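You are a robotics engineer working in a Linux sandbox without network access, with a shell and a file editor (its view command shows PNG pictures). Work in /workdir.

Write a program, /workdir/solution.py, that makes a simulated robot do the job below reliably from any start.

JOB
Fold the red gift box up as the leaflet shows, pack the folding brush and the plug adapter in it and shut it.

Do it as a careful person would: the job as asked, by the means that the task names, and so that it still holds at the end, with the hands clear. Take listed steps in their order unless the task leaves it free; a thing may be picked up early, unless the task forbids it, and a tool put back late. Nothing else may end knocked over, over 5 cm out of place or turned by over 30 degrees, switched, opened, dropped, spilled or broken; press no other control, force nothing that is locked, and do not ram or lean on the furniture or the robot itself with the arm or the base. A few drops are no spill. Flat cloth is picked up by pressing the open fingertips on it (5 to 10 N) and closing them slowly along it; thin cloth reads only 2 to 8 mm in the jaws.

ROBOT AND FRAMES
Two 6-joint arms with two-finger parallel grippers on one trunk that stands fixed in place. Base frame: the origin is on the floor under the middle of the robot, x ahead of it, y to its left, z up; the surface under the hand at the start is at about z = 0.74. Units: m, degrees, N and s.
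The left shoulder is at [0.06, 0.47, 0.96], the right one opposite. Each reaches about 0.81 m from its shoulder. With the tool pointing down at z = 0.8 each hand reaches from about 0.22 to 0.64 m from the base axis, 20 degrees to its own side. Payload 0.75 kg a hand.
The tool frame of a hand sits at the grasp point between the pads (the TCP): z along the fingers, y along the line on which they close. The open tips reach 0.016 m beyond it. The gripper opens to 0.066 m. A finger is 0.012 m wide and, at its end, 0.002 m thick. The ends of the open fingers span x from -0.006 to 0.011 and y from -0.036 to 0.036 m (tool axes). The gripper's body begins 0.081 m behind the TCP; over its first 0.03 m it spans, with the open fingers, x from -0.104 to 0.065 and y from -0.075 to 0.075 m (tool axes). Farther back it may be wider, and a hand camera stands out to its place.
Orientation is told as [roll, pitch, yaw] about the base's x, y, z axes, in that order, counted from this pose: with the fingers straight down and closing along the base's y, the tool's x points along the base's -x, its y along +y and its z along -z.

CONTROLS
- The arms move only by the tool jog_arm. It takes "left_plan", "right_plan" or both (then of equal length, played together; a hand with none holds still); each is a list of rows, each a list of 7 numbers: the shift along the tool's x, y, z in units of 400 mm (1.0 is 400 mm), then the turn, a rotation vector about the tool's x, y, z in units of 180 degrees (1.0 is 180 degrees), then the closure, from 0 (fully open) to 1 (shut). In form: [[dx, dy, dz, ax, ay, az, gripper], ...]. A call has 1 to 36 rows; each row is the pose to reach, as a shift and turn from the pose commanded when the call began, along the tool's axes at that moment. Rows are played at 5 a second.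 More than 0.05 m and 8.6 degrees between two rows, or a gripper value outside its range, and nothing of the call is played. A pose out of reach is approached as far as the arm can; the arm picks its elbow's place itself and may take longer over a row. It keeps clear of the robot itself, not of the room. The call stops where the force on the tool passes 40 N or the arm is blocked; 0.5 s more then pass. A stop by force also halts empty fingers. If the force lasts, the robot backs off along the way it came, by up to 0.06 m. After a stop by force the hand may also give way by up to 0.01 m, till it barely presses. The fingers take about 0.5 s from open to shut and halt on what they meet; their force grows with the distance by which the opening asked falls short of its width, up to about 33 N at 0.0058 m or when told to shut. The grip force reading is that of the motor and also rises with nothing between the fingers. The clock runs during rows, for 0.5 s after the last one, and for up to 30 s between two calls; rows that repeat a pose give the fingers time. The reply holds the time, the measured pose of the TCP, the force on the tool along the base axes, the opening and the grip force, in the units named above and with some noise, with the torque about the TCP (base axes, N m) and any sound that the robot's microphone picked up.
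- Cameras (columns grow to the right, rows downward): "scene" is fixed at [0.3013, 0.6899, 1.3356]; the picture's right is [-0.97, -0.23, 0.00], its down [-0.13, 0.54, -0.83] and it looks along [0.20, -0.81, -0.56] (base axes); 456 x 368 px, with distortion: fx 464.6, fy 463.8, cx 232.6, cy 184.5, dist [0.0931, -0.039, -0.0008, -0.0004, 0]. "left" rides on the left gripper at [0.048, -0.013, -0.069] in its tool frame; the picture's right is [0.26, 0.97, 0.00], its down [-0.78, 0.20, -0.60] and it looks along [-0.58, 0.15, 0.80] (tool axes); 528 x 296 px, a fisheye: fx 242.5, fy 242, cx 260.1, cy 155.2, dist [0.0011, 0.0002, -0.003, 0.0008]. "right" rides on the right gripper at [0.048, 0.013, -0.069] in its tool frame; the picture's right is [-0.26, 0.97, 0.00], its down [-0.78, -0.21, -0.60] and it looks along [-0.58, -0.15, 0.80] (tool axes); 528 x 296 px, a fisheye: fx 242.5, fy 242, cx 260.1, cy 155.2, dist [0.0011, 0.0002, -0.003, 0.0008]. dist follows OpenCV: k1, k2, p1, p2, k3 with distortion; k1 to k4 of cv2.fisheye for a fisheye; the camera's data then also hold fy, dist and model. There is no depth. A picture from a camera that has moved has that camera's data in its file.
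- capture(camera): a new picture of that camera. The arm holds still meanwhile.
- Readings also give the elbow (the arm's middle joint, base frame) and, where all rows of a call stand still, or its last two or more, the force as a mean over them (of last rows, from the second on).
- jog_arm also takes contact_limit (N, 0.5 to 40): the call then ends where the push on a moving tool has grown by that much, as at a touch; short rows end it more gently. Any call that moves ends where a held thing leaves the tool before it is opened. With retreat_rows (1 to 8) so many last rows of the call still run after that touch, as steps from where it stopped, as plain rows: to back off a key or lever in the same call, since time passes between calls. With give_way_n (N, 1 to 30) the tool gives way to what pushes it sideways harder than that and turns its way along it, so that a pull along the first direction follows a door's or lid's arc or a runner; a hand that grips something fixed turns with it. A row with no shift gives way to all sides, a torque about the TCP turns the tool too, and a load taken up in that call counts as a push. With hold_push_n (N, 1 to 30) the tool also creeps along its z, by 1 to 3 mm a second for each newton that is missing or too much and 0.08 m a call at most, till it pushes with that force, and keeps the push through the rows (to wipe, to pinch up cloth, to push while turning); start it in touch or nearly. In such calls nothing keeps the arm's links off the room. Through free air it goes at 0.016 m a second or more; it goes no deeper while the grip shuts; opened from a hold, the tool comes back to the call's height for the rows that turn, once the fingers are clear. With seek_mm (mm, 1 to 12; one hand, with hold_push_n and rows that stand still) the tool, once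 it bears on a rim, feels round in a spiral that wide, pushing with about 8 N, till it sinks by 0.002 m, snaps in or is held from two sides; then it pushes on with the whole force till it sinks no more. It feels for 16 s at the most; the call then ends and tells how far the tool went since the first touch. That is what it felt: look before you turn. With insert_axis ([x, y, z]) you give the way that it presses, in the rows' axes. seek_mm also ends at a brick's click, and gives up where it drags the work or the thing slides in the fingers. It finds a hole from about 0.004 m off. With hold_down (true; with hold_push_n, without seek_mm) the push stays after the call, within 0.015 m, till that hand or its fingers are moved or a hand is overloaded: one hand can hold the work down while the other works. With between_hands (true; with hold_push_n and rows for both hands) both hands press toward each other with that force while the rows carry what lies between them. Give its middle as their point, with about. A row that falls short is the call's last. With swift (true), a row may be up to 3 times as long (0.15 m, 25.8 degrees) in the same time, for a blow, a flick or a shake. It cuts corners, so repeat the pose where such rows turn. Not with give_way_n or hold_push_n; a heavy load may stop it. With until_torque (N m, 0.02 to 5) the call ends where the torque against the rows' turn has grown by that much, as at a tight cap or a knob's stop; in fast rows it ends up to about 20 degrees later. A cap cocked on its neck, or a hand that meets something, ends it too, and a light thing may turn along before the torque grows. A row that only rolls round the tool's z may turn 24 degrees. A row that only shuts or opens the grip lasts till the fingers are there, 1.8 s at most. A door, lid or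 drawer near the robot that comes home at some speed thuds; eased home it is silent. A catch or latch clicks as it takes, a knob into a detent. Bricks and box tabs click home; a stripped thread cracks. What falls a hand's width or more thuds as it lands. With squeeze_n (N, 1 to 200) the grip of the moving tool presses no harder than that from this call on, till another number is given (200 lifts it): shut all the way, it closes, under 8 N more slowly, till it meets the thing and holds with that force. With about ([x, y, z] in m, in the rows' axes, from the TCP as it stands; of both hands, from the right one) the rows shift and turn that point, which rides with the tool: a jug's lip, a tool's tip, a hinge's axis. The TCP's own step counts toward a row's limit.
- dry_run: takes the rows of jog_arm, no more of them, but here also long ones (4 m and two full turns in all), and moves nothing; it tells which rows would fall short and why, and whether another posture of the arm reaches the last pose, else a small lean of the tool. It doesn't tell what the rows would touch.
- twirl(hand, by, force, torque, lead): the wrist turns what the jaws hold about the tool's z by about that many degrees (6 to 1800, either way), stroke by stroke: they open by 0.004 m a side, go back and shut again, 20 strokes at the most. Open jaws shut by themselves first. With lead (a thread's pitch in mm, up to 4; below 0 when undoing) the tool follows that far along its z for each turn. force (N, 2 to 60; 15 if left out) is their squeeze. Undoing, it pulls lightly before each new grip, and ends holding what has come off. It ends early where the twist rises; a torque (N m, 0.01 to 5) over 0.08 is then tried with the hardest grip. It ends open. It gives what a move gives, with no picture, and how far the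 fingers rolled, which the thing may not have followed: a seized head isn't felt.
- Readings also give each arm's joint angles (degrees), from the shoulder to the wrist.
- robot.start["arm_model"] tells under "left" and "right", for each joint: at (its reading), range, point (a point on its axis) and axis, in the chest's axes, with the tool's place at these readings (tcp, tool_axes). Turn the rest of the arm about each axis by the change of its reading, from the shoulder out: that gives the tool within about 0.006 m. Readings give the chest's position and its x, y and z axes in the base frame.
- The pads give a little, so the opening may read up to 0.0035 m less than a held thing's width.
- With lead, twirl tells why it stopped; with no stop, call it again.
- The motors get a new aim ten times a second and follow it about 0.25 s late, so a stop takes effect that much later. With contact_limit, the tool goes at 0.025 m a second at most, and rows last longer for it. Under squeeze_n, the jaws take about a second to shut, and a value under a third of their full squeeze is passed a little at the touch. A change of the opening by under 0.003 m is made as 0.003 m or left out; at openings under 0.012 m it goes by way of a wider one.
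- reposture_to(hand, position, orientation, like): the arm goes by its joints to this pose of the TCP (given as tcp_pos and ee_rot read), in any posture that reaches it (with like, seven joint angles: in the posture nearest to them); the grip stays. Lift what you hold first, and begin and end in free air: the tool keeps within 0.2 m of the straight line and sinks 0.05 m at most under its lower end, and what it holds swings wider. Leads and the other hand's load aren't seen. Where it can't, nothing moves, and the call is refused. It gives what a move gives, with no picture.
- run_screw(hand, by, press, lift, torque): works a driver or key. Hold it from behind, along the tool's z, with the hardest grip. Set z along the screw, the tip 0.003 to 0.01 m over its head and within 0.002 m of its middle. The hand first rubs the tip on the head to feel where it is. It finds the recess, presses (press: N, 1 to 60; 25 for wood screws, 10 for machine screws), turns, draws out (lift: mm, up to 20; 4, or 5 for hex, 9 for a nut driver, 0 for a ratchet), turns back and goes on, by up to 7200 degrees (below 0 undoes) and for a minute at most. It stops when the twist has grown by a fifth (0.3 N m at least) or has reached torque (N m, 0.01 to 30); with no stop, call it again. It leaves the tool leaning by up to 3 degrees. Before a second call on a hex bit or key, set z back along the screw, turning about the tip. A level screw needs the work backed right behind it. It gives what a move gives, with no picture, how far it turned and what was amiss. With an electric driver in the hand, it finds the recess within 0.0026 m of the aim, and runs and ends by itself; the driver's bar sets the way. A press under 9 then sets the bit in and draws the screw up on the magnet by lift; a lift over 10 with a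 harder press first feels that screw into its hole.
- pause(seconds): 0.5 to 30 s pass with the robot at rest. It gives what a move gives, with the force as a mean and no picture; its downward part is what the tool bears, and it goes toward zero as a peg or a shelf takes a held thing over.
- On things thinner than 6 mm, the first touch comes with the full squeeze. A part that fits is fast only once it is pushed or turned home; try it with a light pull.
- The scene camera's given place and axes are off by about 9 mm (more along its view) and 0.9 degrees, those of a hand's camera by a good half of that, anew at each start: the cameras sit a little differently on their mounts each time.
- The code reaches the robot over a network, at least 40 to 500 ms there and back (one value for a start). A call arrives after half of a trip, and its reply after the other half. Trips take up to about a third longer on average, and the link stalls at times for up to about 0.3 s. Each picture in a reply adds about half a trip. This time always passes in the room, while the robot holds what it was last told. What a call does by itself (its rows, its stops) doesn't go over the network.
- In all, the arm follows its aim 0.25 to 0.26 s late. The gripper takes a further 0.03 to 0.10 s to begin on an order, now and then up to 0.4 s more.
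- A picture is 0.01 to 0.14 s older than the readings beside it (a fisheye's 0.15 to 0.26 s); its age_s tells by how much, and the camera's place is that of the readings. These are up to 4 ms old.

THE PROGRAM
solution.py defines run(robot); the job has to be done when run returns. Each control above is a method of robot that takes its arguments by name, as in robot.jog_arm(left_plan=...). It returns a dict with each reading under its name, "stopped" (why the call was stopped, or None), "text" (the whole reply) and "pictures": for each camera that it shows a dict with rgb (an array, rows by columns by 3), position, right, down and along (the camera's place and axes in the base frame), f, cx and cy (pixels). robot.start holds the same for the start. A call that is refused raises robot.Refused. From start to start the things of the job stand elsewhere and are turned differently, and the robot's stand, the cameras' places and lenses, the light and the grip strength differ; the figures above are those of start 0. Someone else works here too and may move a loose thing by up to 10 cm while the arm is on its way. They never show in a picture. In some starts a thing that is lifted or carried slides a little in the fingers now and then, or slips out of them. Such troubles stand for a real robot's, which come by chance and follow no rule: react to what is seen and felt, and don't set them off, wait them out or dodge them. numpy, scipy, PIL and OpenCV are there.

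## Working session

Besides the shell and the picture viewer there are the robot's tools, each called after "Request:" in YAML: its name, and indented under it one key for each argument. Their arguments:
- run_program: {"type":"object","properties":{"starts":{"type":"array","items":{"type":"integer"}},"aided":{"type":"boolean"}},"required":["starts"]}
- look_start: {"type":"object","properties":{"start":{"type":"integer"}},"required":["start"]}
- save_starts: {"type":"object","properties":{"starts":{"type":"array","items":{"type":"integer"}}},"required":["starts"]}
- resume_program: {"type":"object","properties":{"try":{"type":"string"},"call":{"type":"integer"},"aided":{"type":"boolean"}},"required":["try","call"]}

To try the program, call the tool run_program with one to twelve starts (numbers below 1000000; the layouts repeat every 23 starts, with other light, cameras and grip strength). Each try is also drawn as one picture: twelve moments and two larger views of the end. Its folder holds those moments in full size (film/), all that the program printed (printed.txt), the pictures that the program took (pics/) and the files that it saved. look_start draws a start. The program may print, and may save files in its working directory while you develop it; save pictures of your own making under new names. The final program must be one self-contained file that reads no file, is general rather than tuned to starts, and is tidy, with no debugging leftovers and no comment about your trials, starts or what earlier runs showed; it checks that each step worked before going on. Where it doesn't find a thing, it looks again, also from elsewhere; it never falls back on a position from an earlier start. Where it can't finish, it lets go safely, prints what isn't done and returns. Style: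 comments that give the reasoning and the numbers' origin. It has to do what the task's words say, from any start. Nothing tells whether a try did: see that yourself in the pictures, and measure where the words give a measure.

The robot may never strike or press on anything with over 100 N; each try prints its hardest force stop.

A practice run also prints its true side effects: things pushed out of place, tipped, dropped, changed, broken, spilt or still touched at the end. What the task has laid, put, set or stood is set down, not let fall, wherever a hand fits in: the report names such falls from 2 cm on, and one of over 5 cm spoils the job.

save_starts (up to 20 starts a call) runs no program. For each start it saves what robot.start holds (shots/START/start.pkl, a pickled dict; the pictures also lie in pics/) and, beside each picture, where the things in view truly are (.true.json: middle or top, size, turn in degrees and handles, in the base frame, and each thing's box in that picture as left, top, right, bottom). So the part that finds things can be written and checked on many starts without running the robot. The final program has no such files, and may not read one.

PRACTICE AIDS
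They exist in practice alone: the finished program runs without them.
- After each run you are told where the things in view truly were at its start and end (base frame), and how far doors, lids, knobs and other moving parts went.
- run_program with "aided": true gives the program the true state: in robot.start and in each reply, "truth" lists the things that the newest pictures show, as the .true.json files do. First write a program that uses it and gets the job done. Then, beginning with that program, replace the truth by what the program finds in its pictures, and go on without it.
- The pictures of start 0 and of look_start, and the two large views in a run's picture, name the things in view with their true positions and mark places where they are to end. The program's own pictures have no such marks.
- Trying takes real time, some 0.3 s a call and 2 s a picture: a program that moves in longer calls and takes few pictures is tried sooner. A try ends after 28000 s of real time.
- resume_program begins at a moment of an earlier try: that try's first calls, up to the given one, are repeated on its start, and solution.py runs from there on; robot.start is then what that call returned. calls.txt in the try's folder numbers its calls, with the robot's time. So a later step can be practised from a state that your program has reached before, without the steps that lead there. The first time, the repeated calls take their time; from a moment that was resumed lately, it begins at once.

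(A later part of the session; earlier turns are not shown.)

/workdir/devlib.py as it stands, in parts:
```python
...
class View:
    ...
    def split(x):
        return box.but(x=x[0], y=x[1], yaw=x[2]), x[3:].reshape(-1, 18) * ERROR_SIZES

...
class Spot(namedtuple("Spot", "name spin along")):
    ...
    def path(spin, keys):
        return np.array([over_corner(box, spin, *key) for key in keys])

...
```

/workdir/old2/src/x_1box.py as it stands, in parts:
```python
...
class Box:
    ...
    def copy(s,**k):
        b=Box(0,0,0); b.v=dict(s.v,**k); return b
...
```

Request:
run_program:
  starts: [100,101,102,103,104,105,106,107,108,109]

```text
start 100: the program ran to its end; ended at 1601 s after 826 calls; force stops 0; side effects: none; picture: runs/111_start100/film.png
truly, at the start (base frame, m): red gift box middle [0.355, -0.144, 0.741], turned 2.0 degrees; folding brush middle [0.575, -0.019, 0.75], turned 47.0 degrees; red gift box inside top [0.355, -0.142, 0.743], turned 2.0 degrees; plug adapter middle [0.59, -0.214, 0.751], turned -128.0 degrees; red gift box lid middle [0.348, 0.041, 0.741], turned to -0.0 degrees (shut 90.0, open 0.0); red gift box lid flap middle [0.344, 0.126, 0.741], turned to -0.0 degrees (shut 90.0, open 0.0); red gift box left lid wing middle [0.24, 0.04, 0.741], turned to 0.0 degrees (shut 90.0, open 0.0); red gift box right lid wing middle [0.456, 0.049, 0.741], turned to 0.0 degrees (shut 90.0, open 0.0); red gift box back wall middle [0.352, -0.049, 0.741], turned to -0.0 degrees (shut 90.0, open 0.0); short finger middle [0.465, 0.195, 0.76], turned -90.0 degrees; red gift box inner wall middle [0.362, -0.302, 0.741], turned to -0.0 degrees (shut 90.0, open 0.0); red gift box left back ear middle [0.232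, -0.056, 0.741], turned to 0.0 degrees (shut 90.0, open 0.0); red gift box right back ear middle [0.472, -0.047, 0.741], turned to 0.0 degrees (shut 90.0, open 0.0); red gift box wall top middle [0.361, -0.271, 0.741], turned to -0.0 degrees (shut 90.0, open 0.0); long finger middle [0.515, 0.195, 0.766], turned -90.0 degrees; long finger middle [0.465, 0.245, 0.766], turned -90.0 degrees
truly, at the end (base frame, m): red gift box right back ear middle [0.35, 0.121, 0.77], turned to 89.5 degrees (shut 90.0, open 0.0); red gift box left lid wing middle [0.385, -0.037, 0.778], turned to 88.2 degrees (shut 90.0, open 0.0); red gift box right lid wing middle [0.412, 0.136, 0.778], turned to 88.1 degrees (shut 90.0, open 0.0); red gift box left back ear middle [0.331, -0.003, 0.77], turned to 89.5 degrees (shut 90.0, open 0.0); red gift box left side middle [0.389, -0.042, 0.77], turned to 89.6 degrees (shut 90.0, open 0.0); red gift box lid middle [0.396, 0.05, 0.799], turned to 92.1 degrees (shut 90.0, open 0.0); red gift box back wall middle [0.336, 0.06, 0.77], turned to 87.8 degrees (shut 90.0, open 0.0); red gift box right side middle [0.417, 0.14, 0.77], turned to 89.4 degrees (shut 90.0, open 0.0); red gift box wall top middle [0.466, 0.039, 0.799], turned to 81.4 degrees (shut 90.0, open 0.0); short finger middle [0.465, 0.195, 0.76], turned -90.0 degrees; long finger middle [0.465, 0.245, 0.766], turned -90.0 degrees; red gift box inner wall middle [0.462, 0.04, 0.771], turned to 97.8 degrees (shut 90.0, open 0.0); red gift box front wall middle [0.469, 0.039, 0.77], turned to 89.6 degrees (shut 90.0, open 0.0); long finger middle [0.515, 0.195, 0.766], turned -90.0 degrees; short finger middle [0.515, 0.245, 0.76], turned -90.0 degrees; long finger middle [0.565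, 0.195, 0.766], turned -90.0 degrees
truly, parts that move: red gift box lid turns from 90 (shut) to 0 (open) degrees: -0 at the start, -2.3 to 92.1 on the way, 92.1 at the end; red gift box lid flap turns from 90 (shut) to 0 (open) degrees: -0 at the start, -4.9 to 132.8 on the way, 87.7 at the end; red gift box left lid wing turns from 90 (shut) to 0 (open) degrees: 0 at the start, 0 to 133.4 on the way, 88.2 at the end; red gift box right lid wing turns from 90 (shut) to 0 (open) degrees: 0 at the start, 0 to 125.6 on the way, 88.1 at the end; red gift box back wall turns from 90 (shut) to 0 (open) degrees: -0 at the start, -2.2 to 90.4 on the way, 87.8 at the end; red gift box inner wall turns from 90 (shut) to 0 (open) degrees: -0 at the start, -0.1 to 108.9 on the way, 97.8 at the end; red gift box left back ear turns from 90 (shut) to 0 (open) degrees: 0 at the start, -31.3 to 149.2 on the way, 89.5 at the end; red gift box right back ear turns from 90 (shut) to 0 (open) degrees: 0 at the start, -18.6 to 149.6 on the way, 89.5 at the end
The box is folded, packed and shut.

start 101: the program ran to its end; ended at 1512 s after 854 calls; force stops 0; side effects: none; picture: runs/111_start101/film.png
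truly, at the start (base frame, m): red gift box middle [0.32, -0.137, 0.741], turned -17.0 degrees; folding brush middle [0.612, 0.048, 0.75], turned 28.0 degrees; red gift box inside top [0.321, -0.135, 0.743], turned -17.0 degrees; plug adapter middle [0.554, -0.162, 0.751], turned 149.0 degrees; lamp lens middle [0.437, 0.685, 0.753], turned -90.0 degrees; red gift box right front ear middle [0.408, -0.261, 0.741], turned to -0.0 degrees (shut 90.0, open 0.0); medium roller middle [0.509, 0.684, 0.771], turned -90.0 degrees; heat dial middle [0.437, 0.746, 0.748], turned -50.0 degrees; small roller middle [0.509, 0.746, 0.771], turned -90.0 degrees; air baffle middle [0.47, 0.585, 0.752], turned -90.0 degrees; small roller middle [0.437, 0.809, 0.771], turned -90.0 degrees; red gift box wall top middle [0.283, -0.259, 0.741], turned to -0.0 degrees (shut 90.0, open 0.0); red gift box right side middle [0.435, -0.172, 0.741], turned to -0.0 degrees (shut 90.0, open 0.0); red gift box front wall middle [0.292, -0.228, 0.741], turned to -0.0 degrees (shut 90.0, open 0.0); red gift box inner wall middle [0.274, -0.289, 0.741], turned to -0.0 degrees (shut 90.0, open 0.0); center button middle [0.45, 0.505, 0.749], turned -90.0 degrees
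truly, at the end (base frame, m): red gift box right back ear middle [0.332, 0.121, 0.77], turned to 89.5 degrees (shut 90.0, open 0.0); red gift box left lid wing middle [0.368, -0.036, 0.776], turned to 88.2 degrees (shut 90.0, open 0.0); red gift box right lid wing middle [0.395, 0.137, 0.776], turned to 88.2 degrees (shut 90.0, open 0.0); red gift box left side middle [0.371, -0.041, 0.77], turned to 89.9 degrees (shut 90.0, open 0.0); red gift box left back ear middle [0.313, -0.002, 0.77], turned to 89.5 degrees (shut 90.0, open 0.0); red gift box lid middle [0.379, 0.051, 0.797], turned to 93.5 degrees (shut 90.0, open 0.0); red gift box right side middle [0.4, 0.14, 0.77], turned to 89.5 degrees (shut 90.0, open 0.0); red gift box back wall middle [0.319, 0.06, 0.77], turned to 87.8 degrees (shut 90.0, open 0.0); red gift box wall top middle [0.448, 0.04, 0.799], turned to 81.5 degrees (shut 90.0, open 0.0); red gift box inner wall middle [0.445, 0.04, 0.771], turned to 97.7 degrees (shut 90.0, open 0.0); short finger middle [0.465, 0.245, 0.76], turned -90.0 degrees; red gift box front wall middle [0.452, 0.039, 0.77], turned to 89.6 degrees (shut 90.0, open 0.0); long finger middle [0.465, 0.295, 0.766], turned -90.0 degrees; long finger middle [0.515, 0.245, 0.766], turned -90.0 degrees; short finger middle [0.515, 0.295, 0.76], turned -90.0 degrees; long finger middle [0.565, 0.245, 0.766], turned -90.0 degrees
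truly, parts that move: red gift box right front ear turns from 90 (shut) to 0 (open) degrees: -0 at the start, -20.8 to 149.8 on the way, 89.6 at the end; red gift box wall top turns from 90 (shut) to 0 (open) degrees: -0 at the start, -0.1 to 98.4 on the way, 81.5 at the end; red gift box right side turns from 90 (shut) to 0 (open) degrees: -0 at the start, -0 to 145.6 on the way, 89.5 at the end; red gift box front wall turns from 90 (shut) to 0 (open) degrees: -0 at the start, -0 to 90.6 on the way, 89.6 at the end; red gift box inner wall turns from 90 (shut) to 0 (open) degrees: -0 at the start, -0 to 108.5 on the way, 97.7 at the end; red gift box left front ear turns from 90 (shut) to 0 (open) degrees: -0 at the start, -32.9 to 149.9 on the way, 89.6 at the end; red gift box left side turns from 90 (shut) to 0 (open) degrees: -0 at the start, -0 to 149.9 on the way, 89.9 at the end; red gift box back wall turns from 90 (shut) to 0 (open) degrees: -0 at the start, -1.2 to 90.4 on the way, 87.8 at the end
The box is folded, packed and shut.

start 102: the program ran to its end; ended at 1468 s after 832 calls; force stops 0; side effects: none; picture: runs/111_start102/film.png
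truly, at the start (base frame, m): red gift box middle [0.38, -0.288, 0.741], turned -18.0 degrees; folding brush middle [0.582, 0.061, 0.75], turned 111.0 degrees; red gift box inside top [0.38, -0.287, 0.743], turned -18.0 degrees; plug adapter middle [0.607, -0.234, 0.751], turned -154.0 degrees; lamp lens middle [0.437, 0.585, 0.753], turned -90.0 degrees; medium roller middle [0.509, 0.585, 0.771], turned -90.0 degrees; heat dial middle [0.437, 0.647, 0.748], turned -50.0 degrees; small roller middle [0.509, 0.647, 0.771], turned -90.0 degrees; small roller middle [0.437, 0.709, 0.771], turned -90.0 degrees; air baffle middle [0.47, 0.485, 0.752], turned -90.0 degrees; medium roller middle [0.509, 0.709, 0.771], turned -90.0 degrees; large roller middle [0.581, 0.585, 0.771], turned -90.0 degrees; large roller middle [0.581, 0.647, 0.771], turned -90.0 degrees; center button middle [0.45, 0.405, 0.749], turned -90.0 degrees; pin tub middle [0.427, 0.793, 0.757], turned -90.0 degrees; small roller middle [0.581, 0.709, 0.771], turned -90.0 degrees
truly, at the end (base frame, m): red gift box right lid wing middle [0.357, 0.101, 0.777], turned to 88.2 degrees (shut 90.0, open 0.0); red gift box right back ear middle [0.299, 0.073, 0.77], turned to 89.5 degrees (shut 90.0, open 0.0); red gift box right side middle [0.361, 0.105, 0.77], turned to 89.7 degrees (shut 90.0, open 0.0); red gift box left back ear middle [0.303, -0.051, 0.77], turned to 89.5 degrees (shut 90.0, open 0.0); red gift box left lid wing middle [0.363, -0.075, 0.777], turned to 88.2 degrees (shut 90.0, open 0.0); red gift box lid middle [0.357, 0.013, 0.798], turned to 92.6 degrees (shut 90.0, open 0.0); red gift box left side middle [0.368, -0.078, 0.77], turned to 89.6 degrees (shut 90.0, open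 0.0); red gift box back wall middle [0.297, 0.011, 0.77], turned to 87.8 degrees (shut 90.0, open 0.0); red gift box wall top middle [0.428, 0.015, 0.799], turned to 82.0 degrees (shut 90.0, open 0.0); red gift box inner wall middle [0.424, 0.015, 0.771], turned to 97.2 degrees (shut 90.0, open 0.0); red gift box front wall middle [0.431, 0.016, 0.77], turned to 89.6 degrees (shut 90.0, open 0.0); short finger middle [0.465, 0.145, 0.76], turned -90.0 degrees; long finger middle [0.465, 0.195, 0.766], turned -90.0 degrees; long finger middle [0.515, 0.145, 0.766], turned -90.0 degrees; short finger middle [0.515, 0.195, 0.76], turned -90.0 degrees; long finger middle [0.565, 0.145, 0.766], turned -90.0 degrees
truly, parts that move: red gift box left front ear turns from 90 (shut) to 0 (open) degrees: -0 at the start, -38 to 148.9 on the way, 89.6 at the end; red gift box left side turns from 90 (shut) to 0 (open) degrees: -0 at the start, -0 to 151.2 on the way, 89.6 at the end; red gift box front wall turns from 90 (shut) to 0 (open) degrees: -0 at the start, -0 to 90.5 on the way, 89.6 at the end; red gift box wall top turns from 90 (shut) to 0 (open) degrees: -0 at the start, -0.1 to 98.4 on the way, 82 at the end; red gift box left lid wing turns from 90 (shut) to 0 (open) degrees: 0 at the start, 0 to 124.6 on the way, 88.2 at the end; red gift box left back ear turns from 90 (shut) to 0 (open) degrees: 0 at the start, -38.3 to 149.6 on the way, 89.5 at the end; red gift box lid turns from 90 (shut) to 0 (open) degrees: -0 at the start, -1.1 to 92.6 on the way, 92.6 at the end; red gift box back wall turns from 90 (shut) to 0 (open) degrees: -0 at the start, -2.1 to 90.4 on the way, 87.8 at the end
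The box is folded, packed and shut.

start 103: the program ran to its end; ended at 1511 s after 816 calls; force stops 0; side effects: none; picture: runs/111_start103/film.png
truly, at the start (base frame, m): red gift box middle [0.302, -0.042, 0.741], turned -10.0 degrees; folding brush middle [0.585, 0.053, 0.75], turned -45.0 degrees; red gift box inside top [0.302, -0.041, 0.743], turned -10.0 degrees; plug adapter middle [0.584, -0.211, 0.751], turned 41.0 degrees; lamp lens middle [0.437, 0.685, 0.753], turned -90.0 degrees; heat dial middle [0.437, 0.746, 0.748], turned -50.0 degrees; medium roller middle [0.509, 0.684, 0.771], turned -90.0 degrees; small roller middle [0.437, 0.809, 0.771], turned -90.0 degrees; small roller middle [0.509, 0.746, 0.771], turned -90.0 degrees; air baffle middle [0.47, 0.585, 0.752], turned -90.0 degrees; red gift box right front ear middle [0.405, -0.154, 0.741], turned to -0.0 degrees (shut 90.0, open 0.0); medium roller middle [0.509, 0.809, 0.771], turned -90.0 degrees; red gift box wall top middle [0.281, -0.168, 0.741], turned to -0.0 degrees (shut 90.0, open 0.0); center button middle [0.45, 0.505, 0.749], turned -90.0 degrees; red gift box front wall middle [0.286, -0.136, 0.741], turned to -0.0 degrees (shut 90.0, open 0.0); red gift box inner wall middle [0.276, -0.199, 0.741], turned to -0.0 degrees (shut 90.0, open 0.0)
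truly, at the end (base frame, m): red gift box right back ear middle [0.342, 0.102, 0.77], turned to 89.5 degrees (shut 90.0, open 0.0); red gift box left lid wing middle [0.376, -0.055, 0.777], turned to 88.2 degrees (shut 90.0, open 0.0); red gift box right lid wing middle [0.405, 0.118, 0.777], turned to 88.1 degrees (shut 90.0, open 0.0); red gift box left back ear middle [0.322, -0.021, 0.77], turned to 89.5 degrees (shut 90.0, open 0.0); red gift box left side middle [0.38, -0.06, 0.77], turned to 89.8 degrees (shut 90.0, open 0.0); red gift box lid middle [0.388, 0.032, 0.798], turned to 92.4 degrees (shut 90.0, open 0.0); red gift box right side middle [0.409, 0.121, 0.77], turned to 89.3 degrees (shut 90.0, open 0.0); red gift box back wall middle [0.328, 0.041, 0.77], turned to 87.8 degrees (shut 90.0, open 0.0); red gift box wall top middle [0.457, 0.02, 0.799], turned to 81.6 degrees (shut 90.0, open 0.0); red gift box inner wall middle [0.454, 0.021, 0.771], turned to 97.6 degrees (shut 90.0, open 0.0); red gift box front wall middle [0.461, 0.02, 0.77], turned to 89.6 degrees (shut 90.0, open 0.0); short finger middle [0.465, 0.245, 0.76], turned -90.0 degrees; long finger middle [0.465, 0.295, 0.766], turned -90.0 degrees; long finger middle [0.515, 0.245, 0.766], turned -90.0 degrees; short finger middle [0.515, 0.295, 0.76], turned -90.0 degrees; long finger middle [0.565, 0.245, 0.766], turned -90.0 degrees
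truly, parts that move: red gift box right front ear turns from 90 (shut) to 0 (open) degrees: -0 at the start, -17.9 to 149.4 on the way, 89.6 at the end; red gift box wall top turns from 90 (shut) to 0 (open) degrees: -0 at the start, -0.1 to 98.5 on the way, 81.6 at the end; red gift box front wall turns from 90 (shut) to 0 (open) degrees: -0 at the start, -0.8 to 90.5 on the way, 89.6 at the end; red gift box inner wall turns from 90 (shut) to 0 (open) degrees: -0 at the start, -0 to 108.8 on the way, 97.6 at the end; red gift box left lid wing turns from 90 (shut) to 0 (open) degrees: 0 at the start, 0 to 133.6 on the way, 88.2 at the end; red gift box lid turns from 90 (shut) to 0 (open) degrees: -0 at the start, -1.6 to 92.4 on the way, 92.4 at the end; red gift box lid flap turns from 90 (shut) to 0 (open) degrees: -0 at the start, -5 to 133.3 on the way, 87.4 at the end; red gift box left back ear turns from 90 (shut) to 0 (open) degrees: 0 at the start, -37.8 to 149 on the way, 89.5 at the end
The box is folded, packed and shut.

start 104: the program ran to its end; ended at 1508 s after 838 calls; force stops 0; side effects: none; picture: runs/111_start104/film.png
truly, at the start (base frame, m): red gift box middle [0.303, -0.046, 0.741], turned 10.0 degrees; folding brush middle [0.555, 0.018, 0.75], turned -65.0 degrees; red gift box inside top [0.303, -0.045, 0.743], turned 10.0 degrees; plug adapter middle [0.511, -0.109, 0.751], turned 166.0 degrees; red gift box inner wall middle [0.33, -0.203, 0.741], turned to -0.0 degrees (shut 90.0, open 0.0); red gift box wall top middle [0.325, -0.172, 0.741], turned to -0.0 degrees (shut 90.0, open 0.0); red gift box right front ear middle [0.437, -0.117, 0.741], turned to -0.0 degrees (shut 90.0, open 0.0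); red gift box right lid wing middle [0.377, 0.158, 0.741], turned to 0.0 degrees (shut 90.0, open 0.0); red gift box front wall middle [0.319, -0.14, 0.741], turned to -0.0 degrees (shut 90.0, open 0.0); red gift box lid middle [0.271, 0.136, 0.741], turned to -0.0 degrees (shut 90.0, open 0.0); red gift box right back ear middle [0.406, 0.065, 0.741], turned to 0.0 degrees (shut 90.0, open 0.0); red gift box back wall middle [0.287, 0.048, 0.741], turned to -0.0 degrees (shut 90.0, open 0.0); red gift box lid flap middle [0.257, 0.22, 0.741], turned to -0.0 degrees (shut 90.0, open 0.0); short finger middle [0.465, 0.245, 0.76], turned -90.0 degrees; red gift box right side middle [0.422, -0.026, 0.741], turned to -0.0 degrees (shut 90.0, open 0.0); red gift box left lid wing middle [0.164, 0.121, 0.741], turned to 0.0 degrees (shut 90.0, open 0.0)
truly, at the end (base frame, m): red gift box right back ear middle [0.343, 0.114, 0.77], turned to 89.5 degrees (shut 90.0, open 0.0); red gift box left lid wing middle [0.387, -0.041, 0.776], turned to 88.2 degrees (shut 90.0, open 0.0); red gift box right lid wing middle [0.404, 0.133, 0.776], turned to 88.2 degrees (shut 90.0, open 0.0); red gift box left back ear middle [0.331, -0.01, 0.77], turned to 89.5 degrees (shut 90.0, open 0.0); red gift box left side middle [0.391, -0.046, 0.77], turned to 89.8 degrees (shut 90.0, open 0.0); red gift box lid middle [0.393, 0.046, 0.797], turned to 93.2 degrees (shut 90.0, open 0.0); red gift box right side middle [0.409, 0.137, 0.77], turned to 89.5 degrees (shut 90.0, open 0.0); red gift box back wall middle [0.333, 0.052, 0.77], turned to 87.8 degrees (shut 90.0, open 0.0); red gift box wall top middle [0.463, 0.039, 0.799], turned to 80.6 degrees (shut 90.0, open 0.0); short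 finger middle [0.465, 0.245, 0.76], turned -90.0 degrees; red gift box inner wall middle [0.459, 0.04, 0.772], turned to 98.6 degrees (shut 90.0, open 0.0); red gift box front wall middle [0.467, 0.039, 0.77], turned to 89.6 degrees (shut 90.0, open 0.0); long finger middle [0.465, 0.295, 0.766], turned -90.0 degrees; long finger middle [0.515, 0.245, 0.766], turned -90.0 degrees; short finger middle [0.515, 0.295, 0.76], turned -90.0 degrees; long finger middle [0.565, 0.245, 0.766], turned -90.0 degrees
truly, parts that move: red gift box inner wall turns from 90 (shut) to 0 (open) degrees: -0 at the start, -0 to 110.3 on the way, 98.6 at the end; red gift box wall top turns from 90 (shut) to 0 (open) degrees: -0 at the start, -0.1 to 98.5 on the way, 80.6 at the end; red gift box right front ear turns from 90 (shut) to 0 (open) degrees: -0 at the start, -19.4 to 149.7 on the way, 89.6 at the end; red gift box right lid wing turns from 90 (shut) to 0 (open) degrees: 0 at the start, 0 to 125.9 on the way, 88.2 at the end; red gift box front wall turns from 90 (shut) to 0 (open) degrees: -0 at the start, -0.1 to 90.6 on the way, 89.6 at the end; red gift box lid turns from 90 (shut) to 0 (open) degrees: -0 at the start, -1.6 to 93.2 on the way, 93.2 at the end; red gift box right back ear turns from 90 (shut) to 0 (open) degrees: 0 at the start, -19.6 to 150.5 on the way, 89.5 at the end; red gift box back wall turns from 90 (shut) to 0 (open) degrees: -0 at the start, -1.2 to 90.4 on the way, 87.8 at the end
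The box is folded, packed and shut.

start 105: the program ran to its end; ended at 1475 s after 840 calls; force stops 0; side effects: none; picture: runs/111_start105/film.png
truly, at the start (base frame, m): red gift box middle [0.382, -0.111, 0.741], turned 7.0 degrees; folding brush middle [0.607, -0.176, 0.75], turned -72.0 degrees; red gift box inside top [0.382, -0.109, 0.743], turned 7.0 degrees; plug adapter middle [0.583, -0.069, 0.751], turned 84.0 degrees; red gift box inner wall middle [0.401, -0.268, 0.741], turned to -0.0 degrees (shut 90.0, open 0.0); red gift box wall top middle [0.397, -0.237, 0.741], turned to -0.0 degrees (shut 90.0, open 0.0); lamp lens middle [0.437, 0.635, 0.753], turned -90.0 degrees; small roller middle [0.437, 0.759, 0.771], turned -90.0 degrees; medium roller middle [0.509, 0.634, 0.771], turned -90.0 degrees; red gift box front wall middle [0.394, -0.205, 0.741], turned to -0.0 degrees (shut 90.0, open 0.0); small roller middle [0.509, 0.696, 0.771], turned -90.0 degrees; heat dial middle [0.437, 0.696, 0.748], turned -50.0 degrees; medium roller middle [0.509, 0.759, 0.771], turned -90.0 degrees; red gift box left front ear middle [0.274, -0.217, 0.741], turned to -0.0 degrees (shut 90.0, open 0.0); red gift box right front ear middle [0.512, -0.188, 0.741], turned to -0.0 degrees (shut 90.0, open 0.0); air baffle middle [0.47, 0.535, 0.752], turned -90.0 degrees
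truly, at the end (base frame, m): red gift box right back ear middle [0.357, 0.127, 0.77], turned to 89.5 degrees (shut 90.0, open 0.0); red gift box left lid wing middle [0.388, -0.032, 0.777], turned to 88.2 degrees (shut 90.0, open 0.0); red gift box left side middle [0.391, -0.036, 0.77], turned to 89.7 degrees (shut 90.0, open 0.0); red gift box right lid wing middle [0.42, 0.141, 0.777], turned to 88.1 degrees (shut 90.0, open 0.0); red gift box left back ear middle [0.334, 0.004, 0.77], turned to 89.5 degrees (shut 90.0, open 0.0); red gift box lid middle [0.401, 0.055, 0.798], turned to 92.6 degrees (shut 90.0, open 0.0); red gift box back wall middle [0.342, 0.066, 0.77], turned to 87.8 degrees (shut 90.0, open 0.0); red gift box right side middle [0.425, 0.144, 0.77], turned to 89.4 degrees (shut 90.0, open 0.0); red gift box wall top middle [0.471, 0.042, 0.799], turned to 80.7 degrees (shut 90.0, open 0.0); short finger middle [0.465, 0.195, 0.76], turned -90.0 degrees; long finger middle [0.465, 0.245, 0.766], turned -90.0 degrees; red gift box inner wall middle [0.467, 0.043, 0.771], turned to 98.5 degrees (shut 90.0, open 0.0); red gift box front wall middle [0.474, 0.041, 0.77], turned to 89.6 degrees (shut 90.0, open 0.0); long finger middle [0.515, 0.195, 0.766], turned -90.0 degrees; short finger middle [0.515, 0.245, 0.76], turned -90.0 degrees; long finger middle [0.565, 0.195, 0.766], turned -90.0 degrees
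truly, parts that move: red gift box inner wall turns from 90 (shut) to 0 (open) degrees: -0 at the start, -0 to 109.9 on the way, 98.5 at the end; red gift box wall top turns from 90 (shut) to 0 (open) degrees: -0 at the start, -0 to 98.4 on the way, 80.7 at the end; red gift box front wall turns from 90 (shut) to 0 (open) degrees: -0 at the start, -0 to 90.7 on the way, 89.6 at the end; red gift box left front ear turns from 90 (shut) to 0 (open) degrees: -0 at the start, -35.4 to 149.2 on the way, 89.6 at the end; red gift box right front ear turns from 90 (shut) to 0 (open) degrees: -0 at the start, -17.9 to 150.9 on the way, 89.6 at the end; red gift box left side turns from 90 (shut) to 0 (open) degrees: -0 at the start, -0 to 150.5 on the way, 89.7 at the end; red gift box left back ear turns from 90 (shut) to 0 (open) degrees: 0 at the start, -35.7 to 149.2 on the way, 89.5 at the end; red gift box back wall turns from 90 (shut) to 0 (open) degrees: -0 at the start, -2.2 to 90.4 on the way, 87.8 at the end
The box is folded, packed and shut.

start 106: the program ran to its end; ended at 1499 s after 823 calls; force stops 0; side effects: none; picture: runs/111_start106/film.png
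truly, at the start (base frame, m): red gift box middle [0.338, -0.085, 0.741], turned -4.0 degrees; folding brush middle [0.579, -0.014, 0.75], turned -112.0 degrees; red gift box inside top [0.338, -0.084, 0.743], turned -4.0 degrees; plug adapter middle [0.652, -0.219, 0.751], turned 24.0 degrees; lamp lens middle [0.487, 0.685, 0.753], turned -90.0 degrees; red gift box right front ear middle [0.451, -0.187, 0.741], turned to -0.0 degrees (shut 90.0, open 0.0); red gift box inner wall middle [0.326, -0.243, 0.741], turned to -0.0 degrees (shut 90.0, open 0.0); red gift box wall top middle [0.328, -0.212, 0.741], turned to -0.0 degrees (shut 90.0, open 0.0); heat dial middle [0.487, 0.746, 0.748], turned -50.0 degrees; small roller middle [0.487, 0.809, 0.771], turned -90.0 degrees; medium roller middle [0.559, 0.684, 0.771], turned -90.0 degrees; red gift box front wall middle [0.331, -0.18, 0.741], turned to -0.0 degrees (shut 90.0, open 0.0); air baffle middle [0.52, 0.585, 0.752], turned -90.0 degrees; small roller middle [0.559, 0.746, 0.771], turned -90.0 degrees; center button middle [0.5, 0.505, 0.749], turned -90.0 degrees; red gift box right side middle [0.458, -0.094, 0.741], turned to -0.0 degrees (shut 90.0, open 0.0)
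truly, at the end (base frame, m): red gift box right back ear middle [0.336, 0.099, 0.77], turned to 89.6 degrees (shut 90.0, open 0.0); red gift box left lid wing middle [0.371, -0.059, 0.777], turned to 88.2 degrees (shut 90.0, open 0.0); red gift box right lid wing middle [0.4, 0.114, 0.777], turned to 88.1 degrees (shut 90.0, open 0.0); red gift box left side middle [0.373, -0.063, 0.77], turned to 89.9 degrees (shut 90.0, open 0.0); red gift box lid middle [0.383, 0.028, 0.798], turned to 91.2 degrees (shut 90.0, open 0.0); red gift box right side middle [0.404, 0.117, 0.77], turned to 89.3 degrees (shut 90.0, open 0.0); red gift box back wall middle [0.322, 0.038, 0.77], turned to 89.3 degrees (shut 90.0, open 0.0); red gift box wall top middle [0.451, 0.016, 0.799], turned to 82.0 degrees (shut 90.0, open 0.0); red gift box inner wall middle [0.447, 0.017, 0.771], turned to 97.2 degrees (shut 90.0, open 0.0); red gift box front wall middle [0.454, 0.016, 0.77], turned to 89.6 degrees (shut 90.0, open 0.0); short finger middle [0.515, 0.245, 0.76], turned -90.0 degrees; long finger middle [0.515, 0.295, 0.766], turned -90.0 degrees; long finger middle [0.565, 0.245, 0.766], turned -90.0 degrees; short finger middle [0.565, 0.295, 0.76], turned -90.0 degrees; long finger middle [0.615, 0.245, 0.766], turned -90.0 degrees; short finger middle [0.615, 0.295, 0.76], turned -90.0 degrees
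truly, parts that move: red gift box right front ear turns from 90 (shut) to 0 (open) degrees: -0 at the start, -20.9 to 149.8 on the way, 89.6 at the end; red gift box inner wall turns from 90 (shut) to 0 (open) degrees: -0 at the start, -0 to 107.5 on the way, 97.2 at the end; red gift box wall top turns from 90 (shut) to 0 (open) degrees: -0 at the start, -0 to 98.4 on the way, 82 at the end; red gift box front wall turns from 90 (shut) to 0 (open) degrees: -0 at the start, -0.8 to 90.7 on the way, 89.6 at the end; red gift box right side turns from 90 (shut) to 0 (open) degrees: -0 at the start, -0 to 145.7 on the way, 89.3 at the end; red gift box left front ear turns from 90 (shut) to 0 (open) degrees: -0 at the start, -33.3 to 148.9 on the way, 89.6 at the end; red gift box left side turns from 90 (shut) to 0 (open) degrees: -0 at the start, -0 to 150 on the way, 89.9 at the end; red gift box left back ear turns from 90 (shut) to 0 (open) degrees: 0 at the start, -33.6 to 149.4 on the way, 89.6 at the end
The box is folded, packed and shut.

start 107: the program ran to its end; ended at 1367 s after 762 calls; force stops 0; side effects: none; picture: runs/111_start107/film.png
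truly, at the start (base frame, m): red gift box middle [0.376, -0.085, 0.741], turned 27.0 degrees; folding brush middle [0.601, 0.094, 0.75], turned 125.0 degrees; red gift box inside top [0.375, -0.083, 0.743], turned 27.0 degrees; plug adapter middle [0.628, -0.046, 0.751], turned -91.0 degrees; lamp lens middle [0.487, 0.735, 0.753], turned -90.0 degrees; small roller middle [0.487, 0.859, 0.771], turned -90.0 degrees; heat dial middle [0.487, 0.796, 0.748], turned -50.0 degrees; medium roller middle [0.559, 0.734, 0.771], turned -90.0 degrees; small roller middle [0.559, 0.796, 0.771], turned -90.0 degrees; red gift box left side middle [0.269, -0.138, 0.741], turned to -0.0 degrees (shut 90.0, open 0.0); medium roller middle [0.559, 0.859, 0.771], turned -90.0 degrees; red gift box left front ear middle [0.31, -0.221, 0.741], turned to -0.0 degrees (shut 90.0, open 0.0); red gift box front wall middle [0.419, -0.17, 0.741], turned to -0.0 degrees (shut 90.0, open 0.0); red gift box left back ear middle [0.227, -0.056, 0.741], turned to 0.0 degrees (shut 90.0, open 0.0); air baffle middle [0.52, 0.635, 0.752], turned -90.0 degrees; red gift box wall top middle [0.433, -0.198, 0.741], turned to -0.0 degrees (shut 90.0, open 0.0)
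truly, at the end (base frame, m): red gift box right back ear middle [0.341, 0.121, 0.77], turned to 89.6 degrees (shut 90.0, open 0.0); red gift box left lid wing middle [0.378, -0.037, 0.777], turned to 88.2 degrees (shut 90.0, open 0.0); red gift box left side middle [0.38, -0.041, 0.77], turned to 89.5 degrees (shut 90.0, open 0.0); red gift box right lid wing middle [0.406, 0.136, 0.777], turned to 88.1 degrees (shut 90.0, open 0.0); red gift box lid middle [0.389, 0.05, 0.798], turned to 90.5 degrees (shut 90.0, open 0.0); red gift box right side middle [0.408, 0.14, 0.77], turned to 89.3 degrees (shut 90.0, open 0.0); red gift box back wall middle [0.328, 0.06, 0.77], turned to 89.9 degrees (shut 90.0, open 0.0); red gift box wall top middle [0.457, 0.04, 0.799], turned to 80.8 degrees (shut 90.0, open 0.0); red gift box inner wall middle [0.453, 0.04, 0.771], turned to 98.4 degrees (shut 90.0, open 0.0); red gift box front wall middle [0.46, 0.039, 0.77], turned to 89.6 degrees (shut 90.0, open 0.0); short finger middle [0.515, 0.295, 0.76], turned -90.0 degrees; long finger middle [0.515, 0.345, 0.766], turned -90.0 degrees; long finger middle [0.565, 0.295, 0.766], turned -90.0 degrees; short finger middle [0.565, 0.345, 0.76], turned -90.0 degrees; long finger middle [0.615, 0.295, 0.766], turned -90.0 degrees; short finger middle [0.615, 0.345, 0.76], turned -90.0 degrees
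truly, parts that move: red gift box left side turns from 90 (shut) to 0 (open) degrees: -0 at the start, -0 to 149.8 on the way, 89.5 at the end; red gift box left front ear turns from 90 (shut) to 0 (open) degrees: -0 at the start, -32.5 to 149 on the way, 89.6 at the end; red gift box front wall turns from 90 (shut) to 0 (open) degrees: -0 at the start, -2.7 to 90.5 on the way, 89.6 at the end; red gift box left back ear turns from 90 (shut) to 0 (open) degrees: 0 at the start, -32.9 to 149.3 on the way, 89.6 at the end; red gift box wall top turns from 90 (shut) to 0 (open) degrees: -0 at the start, -0.1 to 98.3 on the way, 80.8 at the end; red gift box back wall turns from 90 (shut) to 0 (open) degrees: -0 at the start, -1.1 to 90.4 on the way, 89.9 at the end; red gift box left lid wing turns from 90 (shut) to 0 (open) degrees: 0 at the start, 0 to 122.6 on the way, 88.2 at the end; red gift box lid flap turns from 90 (shut) to 0 (open) degrees: -0 at the start, -5 to 112.3 on the way, 89.7 at the end
The box is folded, packed and shut.

start 108: the program ran to its end; ended at 1436 s after 820 calls; force stops 0; side effects: none; picture: runs/111_start108/film.png
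truly, at the start (base frame, m): red gift box middle [0.324, -0.165, 0.741], turned -3.0 degrees; folding brush middle [0.603, 0.085, 0.75], turned 20.0 degrees; red gift box inside top [0.324, -0.164, 0.743], turned -3.0 degrees; plug adapter middle [0.551, -0.192, 0.751], turned -168.0 degrees; red gift box right front ear middle [0.439, -0.263, 0.741], turned to -0.0 degrees (shut 90.0, open 0.0); red gift box lid flap middle [0.337, 0.105, 0.741], turned to -0.0 degrees (shut 90.0, open 0.0); red gift box wall top middle [0.318, -0.292, 0.741], turned to -0.0 degrees (shut 90.0, open 0.0); red gift box right side middle [0.444, -0.171, 0.741], turned to -0.0 degrees (shut 90.0, open 0.0); red gift box inner wall middle [0.316, -0.324, 0.741], turned to -0.0 degrees (shut 90.0, open 0.0); red gift box front wall middle [0.319, -0.26, 0.741], turned to -0.0 degrees (shut 90.0, open 0.0); red gift box lid middle [0.333, 0.02, 0.741], turned to -0.0 degrees (shut 90.0, open 0.0); red gift box right lid wing middle [0.441, 0.018, 0.741], turned to 0.0 degrees (shut 90.0, open 0.0); short finger middle [0.465, 0.195, 0.76], turned -90.0 degrees; red gift box left lid wing middle [0.225, 0.028, 0.741], turned to 0.0 degrees (shut 90.0, open 0.0); red gift box back wall middle [0.328, -0.07, 0.741], turned to -0.0 degrees (shut 90.0, open 0.0); long finger middle [0.465, 0.245, 0.766], turned -90.0 degrees
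truly, at the end (base frame, m): red gift box left lid wing middle [0.392, -0.033, 0.777], turned to 88.1 degrees (shut 90.0, open 0.0); red gift box left side middle [0.395, -0.038, 0.77], turned to 89.4 degrees (shut 90.0, open 0.0); red gift box left back ear middle [0.338, 0.003, 0.77], turned to 89.5 degrees (shut 90.0, open 0.0); red gift box right lid wing middle [0.423, 0.14, 0.777], turned to 88.2 degrees (shut 90.0, open 0.0); red gift box lid middle [0.404, 0.054, 0.798], turned to 92.4 degrees (shut 90.0, open 0.0); red gift box back wall middle [0.345, 0.065, 0.77], turned to 87.8 degrees (shut 90.0, open 0.0); red gift box right side middle [0.428, 0.143, 0.77], turned to 89.6 degrees (shut 90.0, open 0.0); red gift box wall top middle [0.474, 0.041, 0.799], turned to 80.8 degrees (shut 90.0, open 0.0); short finger middle [0.465, 0.195, 0.76], turned -90.0 degrees; long finger middle [0.465, 0.245, 0.766], turned -90.0 degrees; red gift box inner wall middle [0.47, 0.042, 0.771], turned to 98.3 degrees (shut 90.0, open 0.0); red gift box front wall middle [0.477, 0.041, 0.77], turned to 89.6 degrees (shut 90.0, open 0.0); long finger middle [0.515, 0.195, 0.766], turned -90.0 degrees; short finger middle [0.515, 0.245, 0.76], turned -90.0 degrees; long finger middle [0.565, 0.195, 0.766], turned -90.0 degrees; short finger middle [0.565, 0.245, 0.76], turned -90.0 degrees
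truly, parts that move: red gift box right front ear turns from 90 (shut) to 0 (open) degrees: -0 at the start, -39.1 to 150.8 on the way, 89.6 at the end; red gift box lid flap turns from 90 (shut) to 0 (open) degrees: -0 at the start, -4.9 to 132.8 on the way, 87.4 at the end; red gift box wall top turns from 90 (shut) to 0 (open) degrees: -0 at the start, -0 to 98.4 on the way, 80.8 at the end; red gift box right side turns from 90 (shut) to 0 (open) degrees: -0 at the start, -0 to 151.7 on the way, 89.6 at the end; red gift box inner wall turns from 90 (shut) to 0 (open) degrees: -0 at the start, -0 to 109.5 on the way, 98.3 at the end; red gift box front wall turns from 90 (shut) to 0 (open) degrees: -0 at the start, -0 to 90.5 on the way, 89.6 at the end; red gift box lid turns from 90 (shut) to 0 (open) degrees: -0 at the start, -1.2 to 92.4 on the way, 92.4 at the end; red gift box right lid wing turns from 90 (shut) to 0 (open) degrees: 0 at the start, 0 to 132.6 on the way, 88.2 at the end
The box is folded, packed and shut.

start 109: the program ran to its end; ended at 1508 s after 820 calls; force stops 0; side effects: none; picture: runs/111_start109/film.png
truly, at the start (base frame, m): red gift box middle [0.411, 0.047, 0.741], turned 20.0 degrees; folding brush middle [0.616, 0.161, 0.75], turned 63.0 degrees; red gift box inside top [0.411, 0.048, 0.743], turned 20.0 degrees; plug adapter middle [0.62, -0.147, 0.751], turned -102.0 degrees; red gift box left front ear middle [0.33, -0.081, 0.741], turned to -0.0 degrees (shut 90.0, open 0.0); red gift box left side middle [0.298, 0.006, 0.741], turned to -0.0 degrees (shut 90.0, open 0.0); red gift box wall top middle [0.455, -0.073, 0.741], turned to -0.0 degrees (shut 90.0, open 0.0); red gift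 box lid middle [0.348, 0.221, 0.741], turned to -0.0 degrees (shut 90.0, open 0.0); red gift box front wall middle [0.444, -0.043, 0.741], turned to -0.0 degrees (shut 90.0, open 0.0); red gift box inner wall middle [0.465, -0.102, 0.741], turned to -0.0 degrees (shut 90.0, open 0.0); red gift box back wall middle [0.379, 0.136, 0.741], turned to -0.0 degrees (shut 90.0, open 0.0); red gift box lid flap middle [0.319, 0.301, 0.741], turned to -0.0 degrees (shut 90.0, open 0.0); red gift box right lid wing middle [0.449, 0.261, 0.741], turned to 0.0 degrees (shut 90.0, open 0.0); red gift box left lid wing middle [0.245, 0.187, 0.741], turned to 0.0 degrees (shut 90.0, open 0.0); red gift box right back ear middle [0.492, 0.175, 0.741], turned to 0.0 degrees (shut 90.0, open 0.0); short finger middle [0.515, 0.295, 0.76], turned -90.0 degrees
truly, at the end (base frame, m): red gift box right back ear middle [0.354, 0.115, 0.77], turned to 89.5 degrees (shut 90.0, open 0.0); red gift box left lid wing middle [0.392, -0.041, 0.776], turned to 88.2 degrees (shut 90.0, open 0.0); red gift box left back ear middle [0.337, -0.008, 0.77], turned to 89.5 degrees (shut 90.0, open 0.0); red gift box left side middle [0.396, -0.046, 0.77], turned to 89.5 degrees (shut 90.0, open 0.0); red gift box right lid wing middle [0.416, 0.133, 0.776], turned to 88.2 degrees (shut 90.0, open 0.0); red gift box lid middle [0.402, 0.046, 0.797], turned to 93.2 degrees (shut 90.0, open 0.0); red gift box right side middle [0.421, 0.136, 0.77], turned to 89.4 degrees (shut 90.0, open 0.0); red gift box back wall middle [0.341, 0.054, 0.77], turned to 87.8 degrees (shut 90.0, open 0.0); red gift box wall top middle [0.472, 0.037, 0.799], turned to 81.4 degrees (shut 90.0, open 0.0); red gift box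 inner wall middle [0.468, 0.037, 0.771], turned to 97.8 degrees (shut 90.0, open 0.0); red gift box front wall middle [0.475, 0.036, 0.77], turned to 89.6 degrees (shut 90.0, open 0.0); short finger middle [0.515, 0.295, 0.76], turned -90.0 degrees; long finger middle [0.515, 0.345, 0.766], turned -90.0 degrees; long finger middle [0.565, 0.295, 0.766], turned -90.0 degrees; short finger middle [0.565, 0.345, 0.76], turned -90.0 degrees; long finger middle [0.615, 0.295, 0.766], turned -90.0 degrees
truly, parts that move: red gift box left front ear turns from 90 (shut) to 0 (open) degrees: -0 at the start, -30.1 to 149.7 on the way, 89.6 at the end; red gift box left side turns from 90 (shut) to 0 (open) degrees: -0 at the start, -0 to 149.2 on the way, 89.5 at the end; red gift box wall top turns from 90 (shut) to 0 (open) degrees: -0 at the start, -0.3 to 98.4 on the way, 81.4 at the end; red gift box lid turns from 90 (shut) to 0 (open) degrees: -0 at the start, -1.5 to 93.2 on the way, 93.2 at the end; red gift box front wall turns from 90 (shut) to 0 (open) degrees: -0 at the start, -2.1 to 90.5 on the way, 89.6 at the end; red gift box inner wall turns from 90 (shut) to 0 (open) degrees: -0 at the start, -0 to 109.3 on the way, 97.8 at the end; red gift box back wall turns from 90 (shut) to 0 (open) degrees: -0 at the start, -1.1 to 90.4 on the way, 87.8 at the end; red gift box lid flap turns from 90 (shut) to 0 (open) degrees: -0 at the start, -5.1 to 133.8 on the way, 86.6 at the end
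The box is folded, packed and shut.
```

```bash
cd /workdir; ls runs/111_start100 runs/111_start100/pics | head -24; ls runs/111_start100/pics | wc -l; sed -n '1,3p;440,446p' runs/111_start100/calls.txt | cut -c1-220; for d in runs/111_*; do echo $d $(grep -o -i -E "heard[^;]*|thud|stopped[^;]*" $d/calls.txt | sort | uniq -c | tr '\n' ' ' | cut -c1-200) '|' $(cat $d/printed.txt | tr '\n' ' '); done
```

```text
runs/111_start100:
calls.txt
film
film.png
pics
printed.txt
solution.py

runs/111_start100/pics:
000_left.json
000_left.png
000_right.json
000_right.png
000_scene.json
000_scene.png
003_scene.json
003_scene.png
009_left.json
009_left.png
010_right.json
010_right.png
011_left.json
011_left.png
013_right.json
302
1 0.8 s reposture_to
2 1.7 s reposture_to
3 1.9 s capture
440 857.0 s jog_arm
441 858.8 s jog_arm
442 860.0 s jog_arm
443 861.8 s jog_arm
444 863.6 s jog_arm
445 865.3 s jog_arm
446 866.8 s jog_arm
runs/111_start100 | The box is folded, packed and shut.
runs/111_start101 | The box is folded, packed and shut.
runs/111_start102 | The box is folded, packed and shut.
runs/111_start103 | The box is folded, packed and shut.
runs/111_start104 | The box is folded, packed and shut.
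runs/111_start105 | The box is folded, packed and shut.
runs/111_start106 | The box is folded, packed and shut.
runs/111_start107 | The box is folded, packed and shut.
runs/111_start108 | The box is folded, packed and shut.
runs/111_start109 | The box is folded, packed and shut.
```

View /workdir/runs/111_start102/film.png

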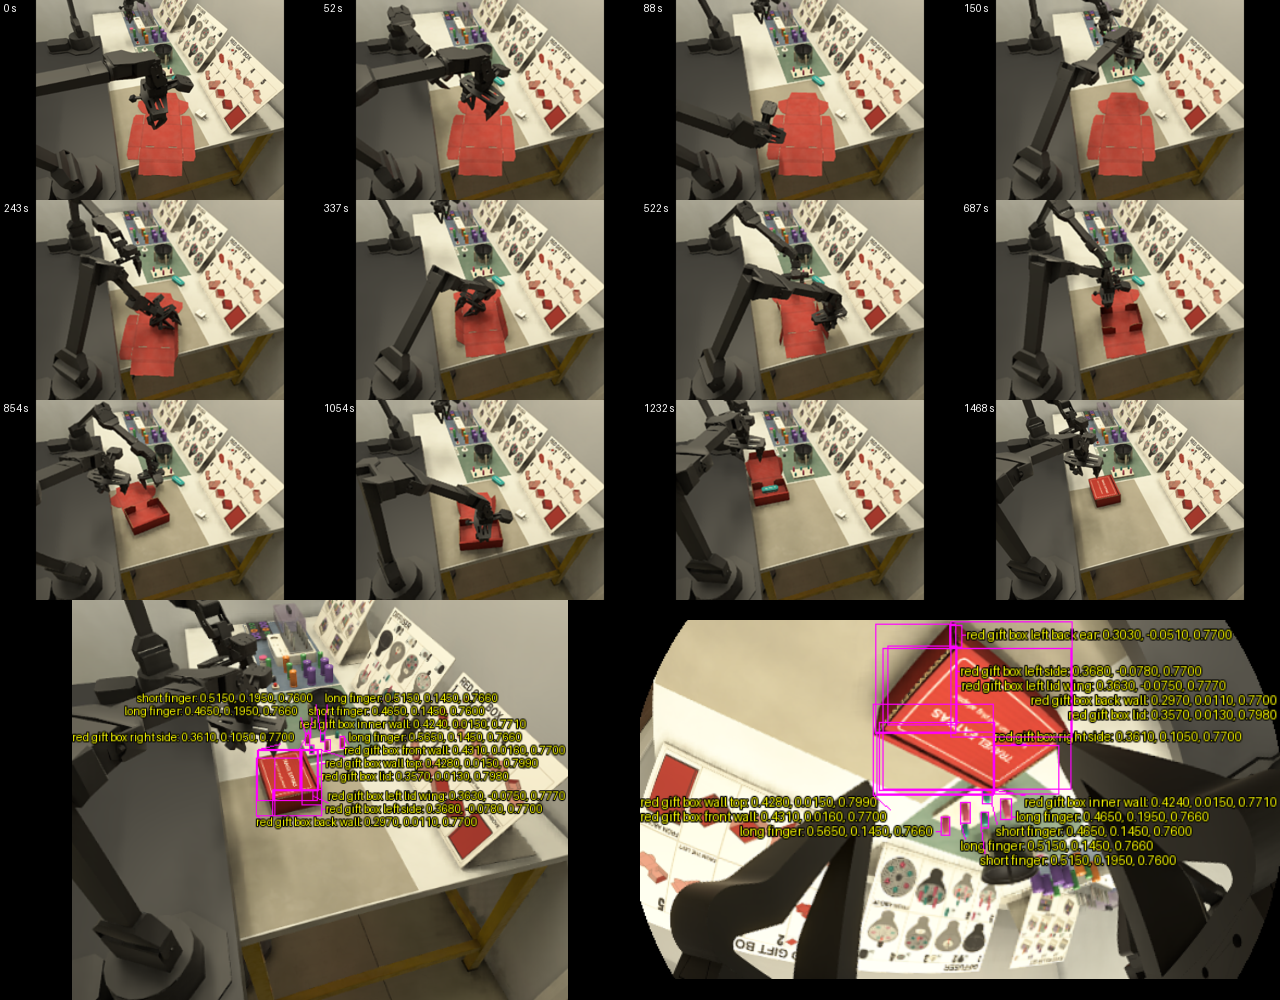

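```bash
cd /workdir; cat > mont.py <<'E'
import sys,glob,numpy as np,cv2,os
tiles=[]
for d in sorted(glob.glob('runs/%s_start*'%sys.argv[1])):
    P=sorted([p for p in glob.glob(d+'/pics/*.png') if 'scene' not in p],key=lambda p:int(os.path.basename(p).split('_')[0]))
    def teal(im):
        b,g,r=[im[...,k].astype(float) for k in range(3)]; return ((g-r)/(g+25)>.4)&(b>r)&(g>50)
    def crop(im,c,s=80):
        im=cv2.copyMakeBorder(im,s,s,s,s,0); x,y=int(c[0])+s,int(c[1])+s; return cv2.resize(im[y-s:y+s,x-s:x+s],(200,200))
    best=None
    for p in P[::-1][4:]:
        im=cv2.imread(p); m=teal(im); n,lab,st,ce=cv2.connectedComponentsWithStats(m.astype(np.uint8))
        if n<2: continue
        k=1+st[1:,4].argmax()
        if st[k,4]<500: continue
        ring=cv2.dilate((lab==k).astype(np.uint8),np.ones((31,31)))>0
        if ((im[...,2].astype(int)-im[...,1]>25)&ring).sum()<1200: continue
        c=crop(im,ce[k]); w=(c.min(2)>0.6*c.max(2))&(c.min(2)>90)
        wn=w[50:150,50:150].sum()
        if best is None or wn>best[0]: best=(wn,c,p)
        if len(P)-P.index(p)>18: break
    a=best[1].copy(); cv2.putText(a,d.split('start')[1]+' #'+os.path.basename(best[2])[:-4],(3,14),0,.45,(0,255,255),1)
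    im=cv2.imread(P[-2]); red=(im[...,2].astype(int)-im[...,1]>50); n,lab,st,ce=cv2.connectedComponentsWithStats(red.astype(np.uint8)); k=1+st[1:,4].argmax()
    tiles.append(np.hstack([a,crop(im,ce[k],95)]))
while len(tiles)%3: tiles.append(tiles[0]*0)
cv2.imwrite('mont.png',np.vstack([np.hstack(tiles[i:i+3]) for i in range(0,len(tiles),3)]))
E
python mont.py 111
```

```text
(no output)
```

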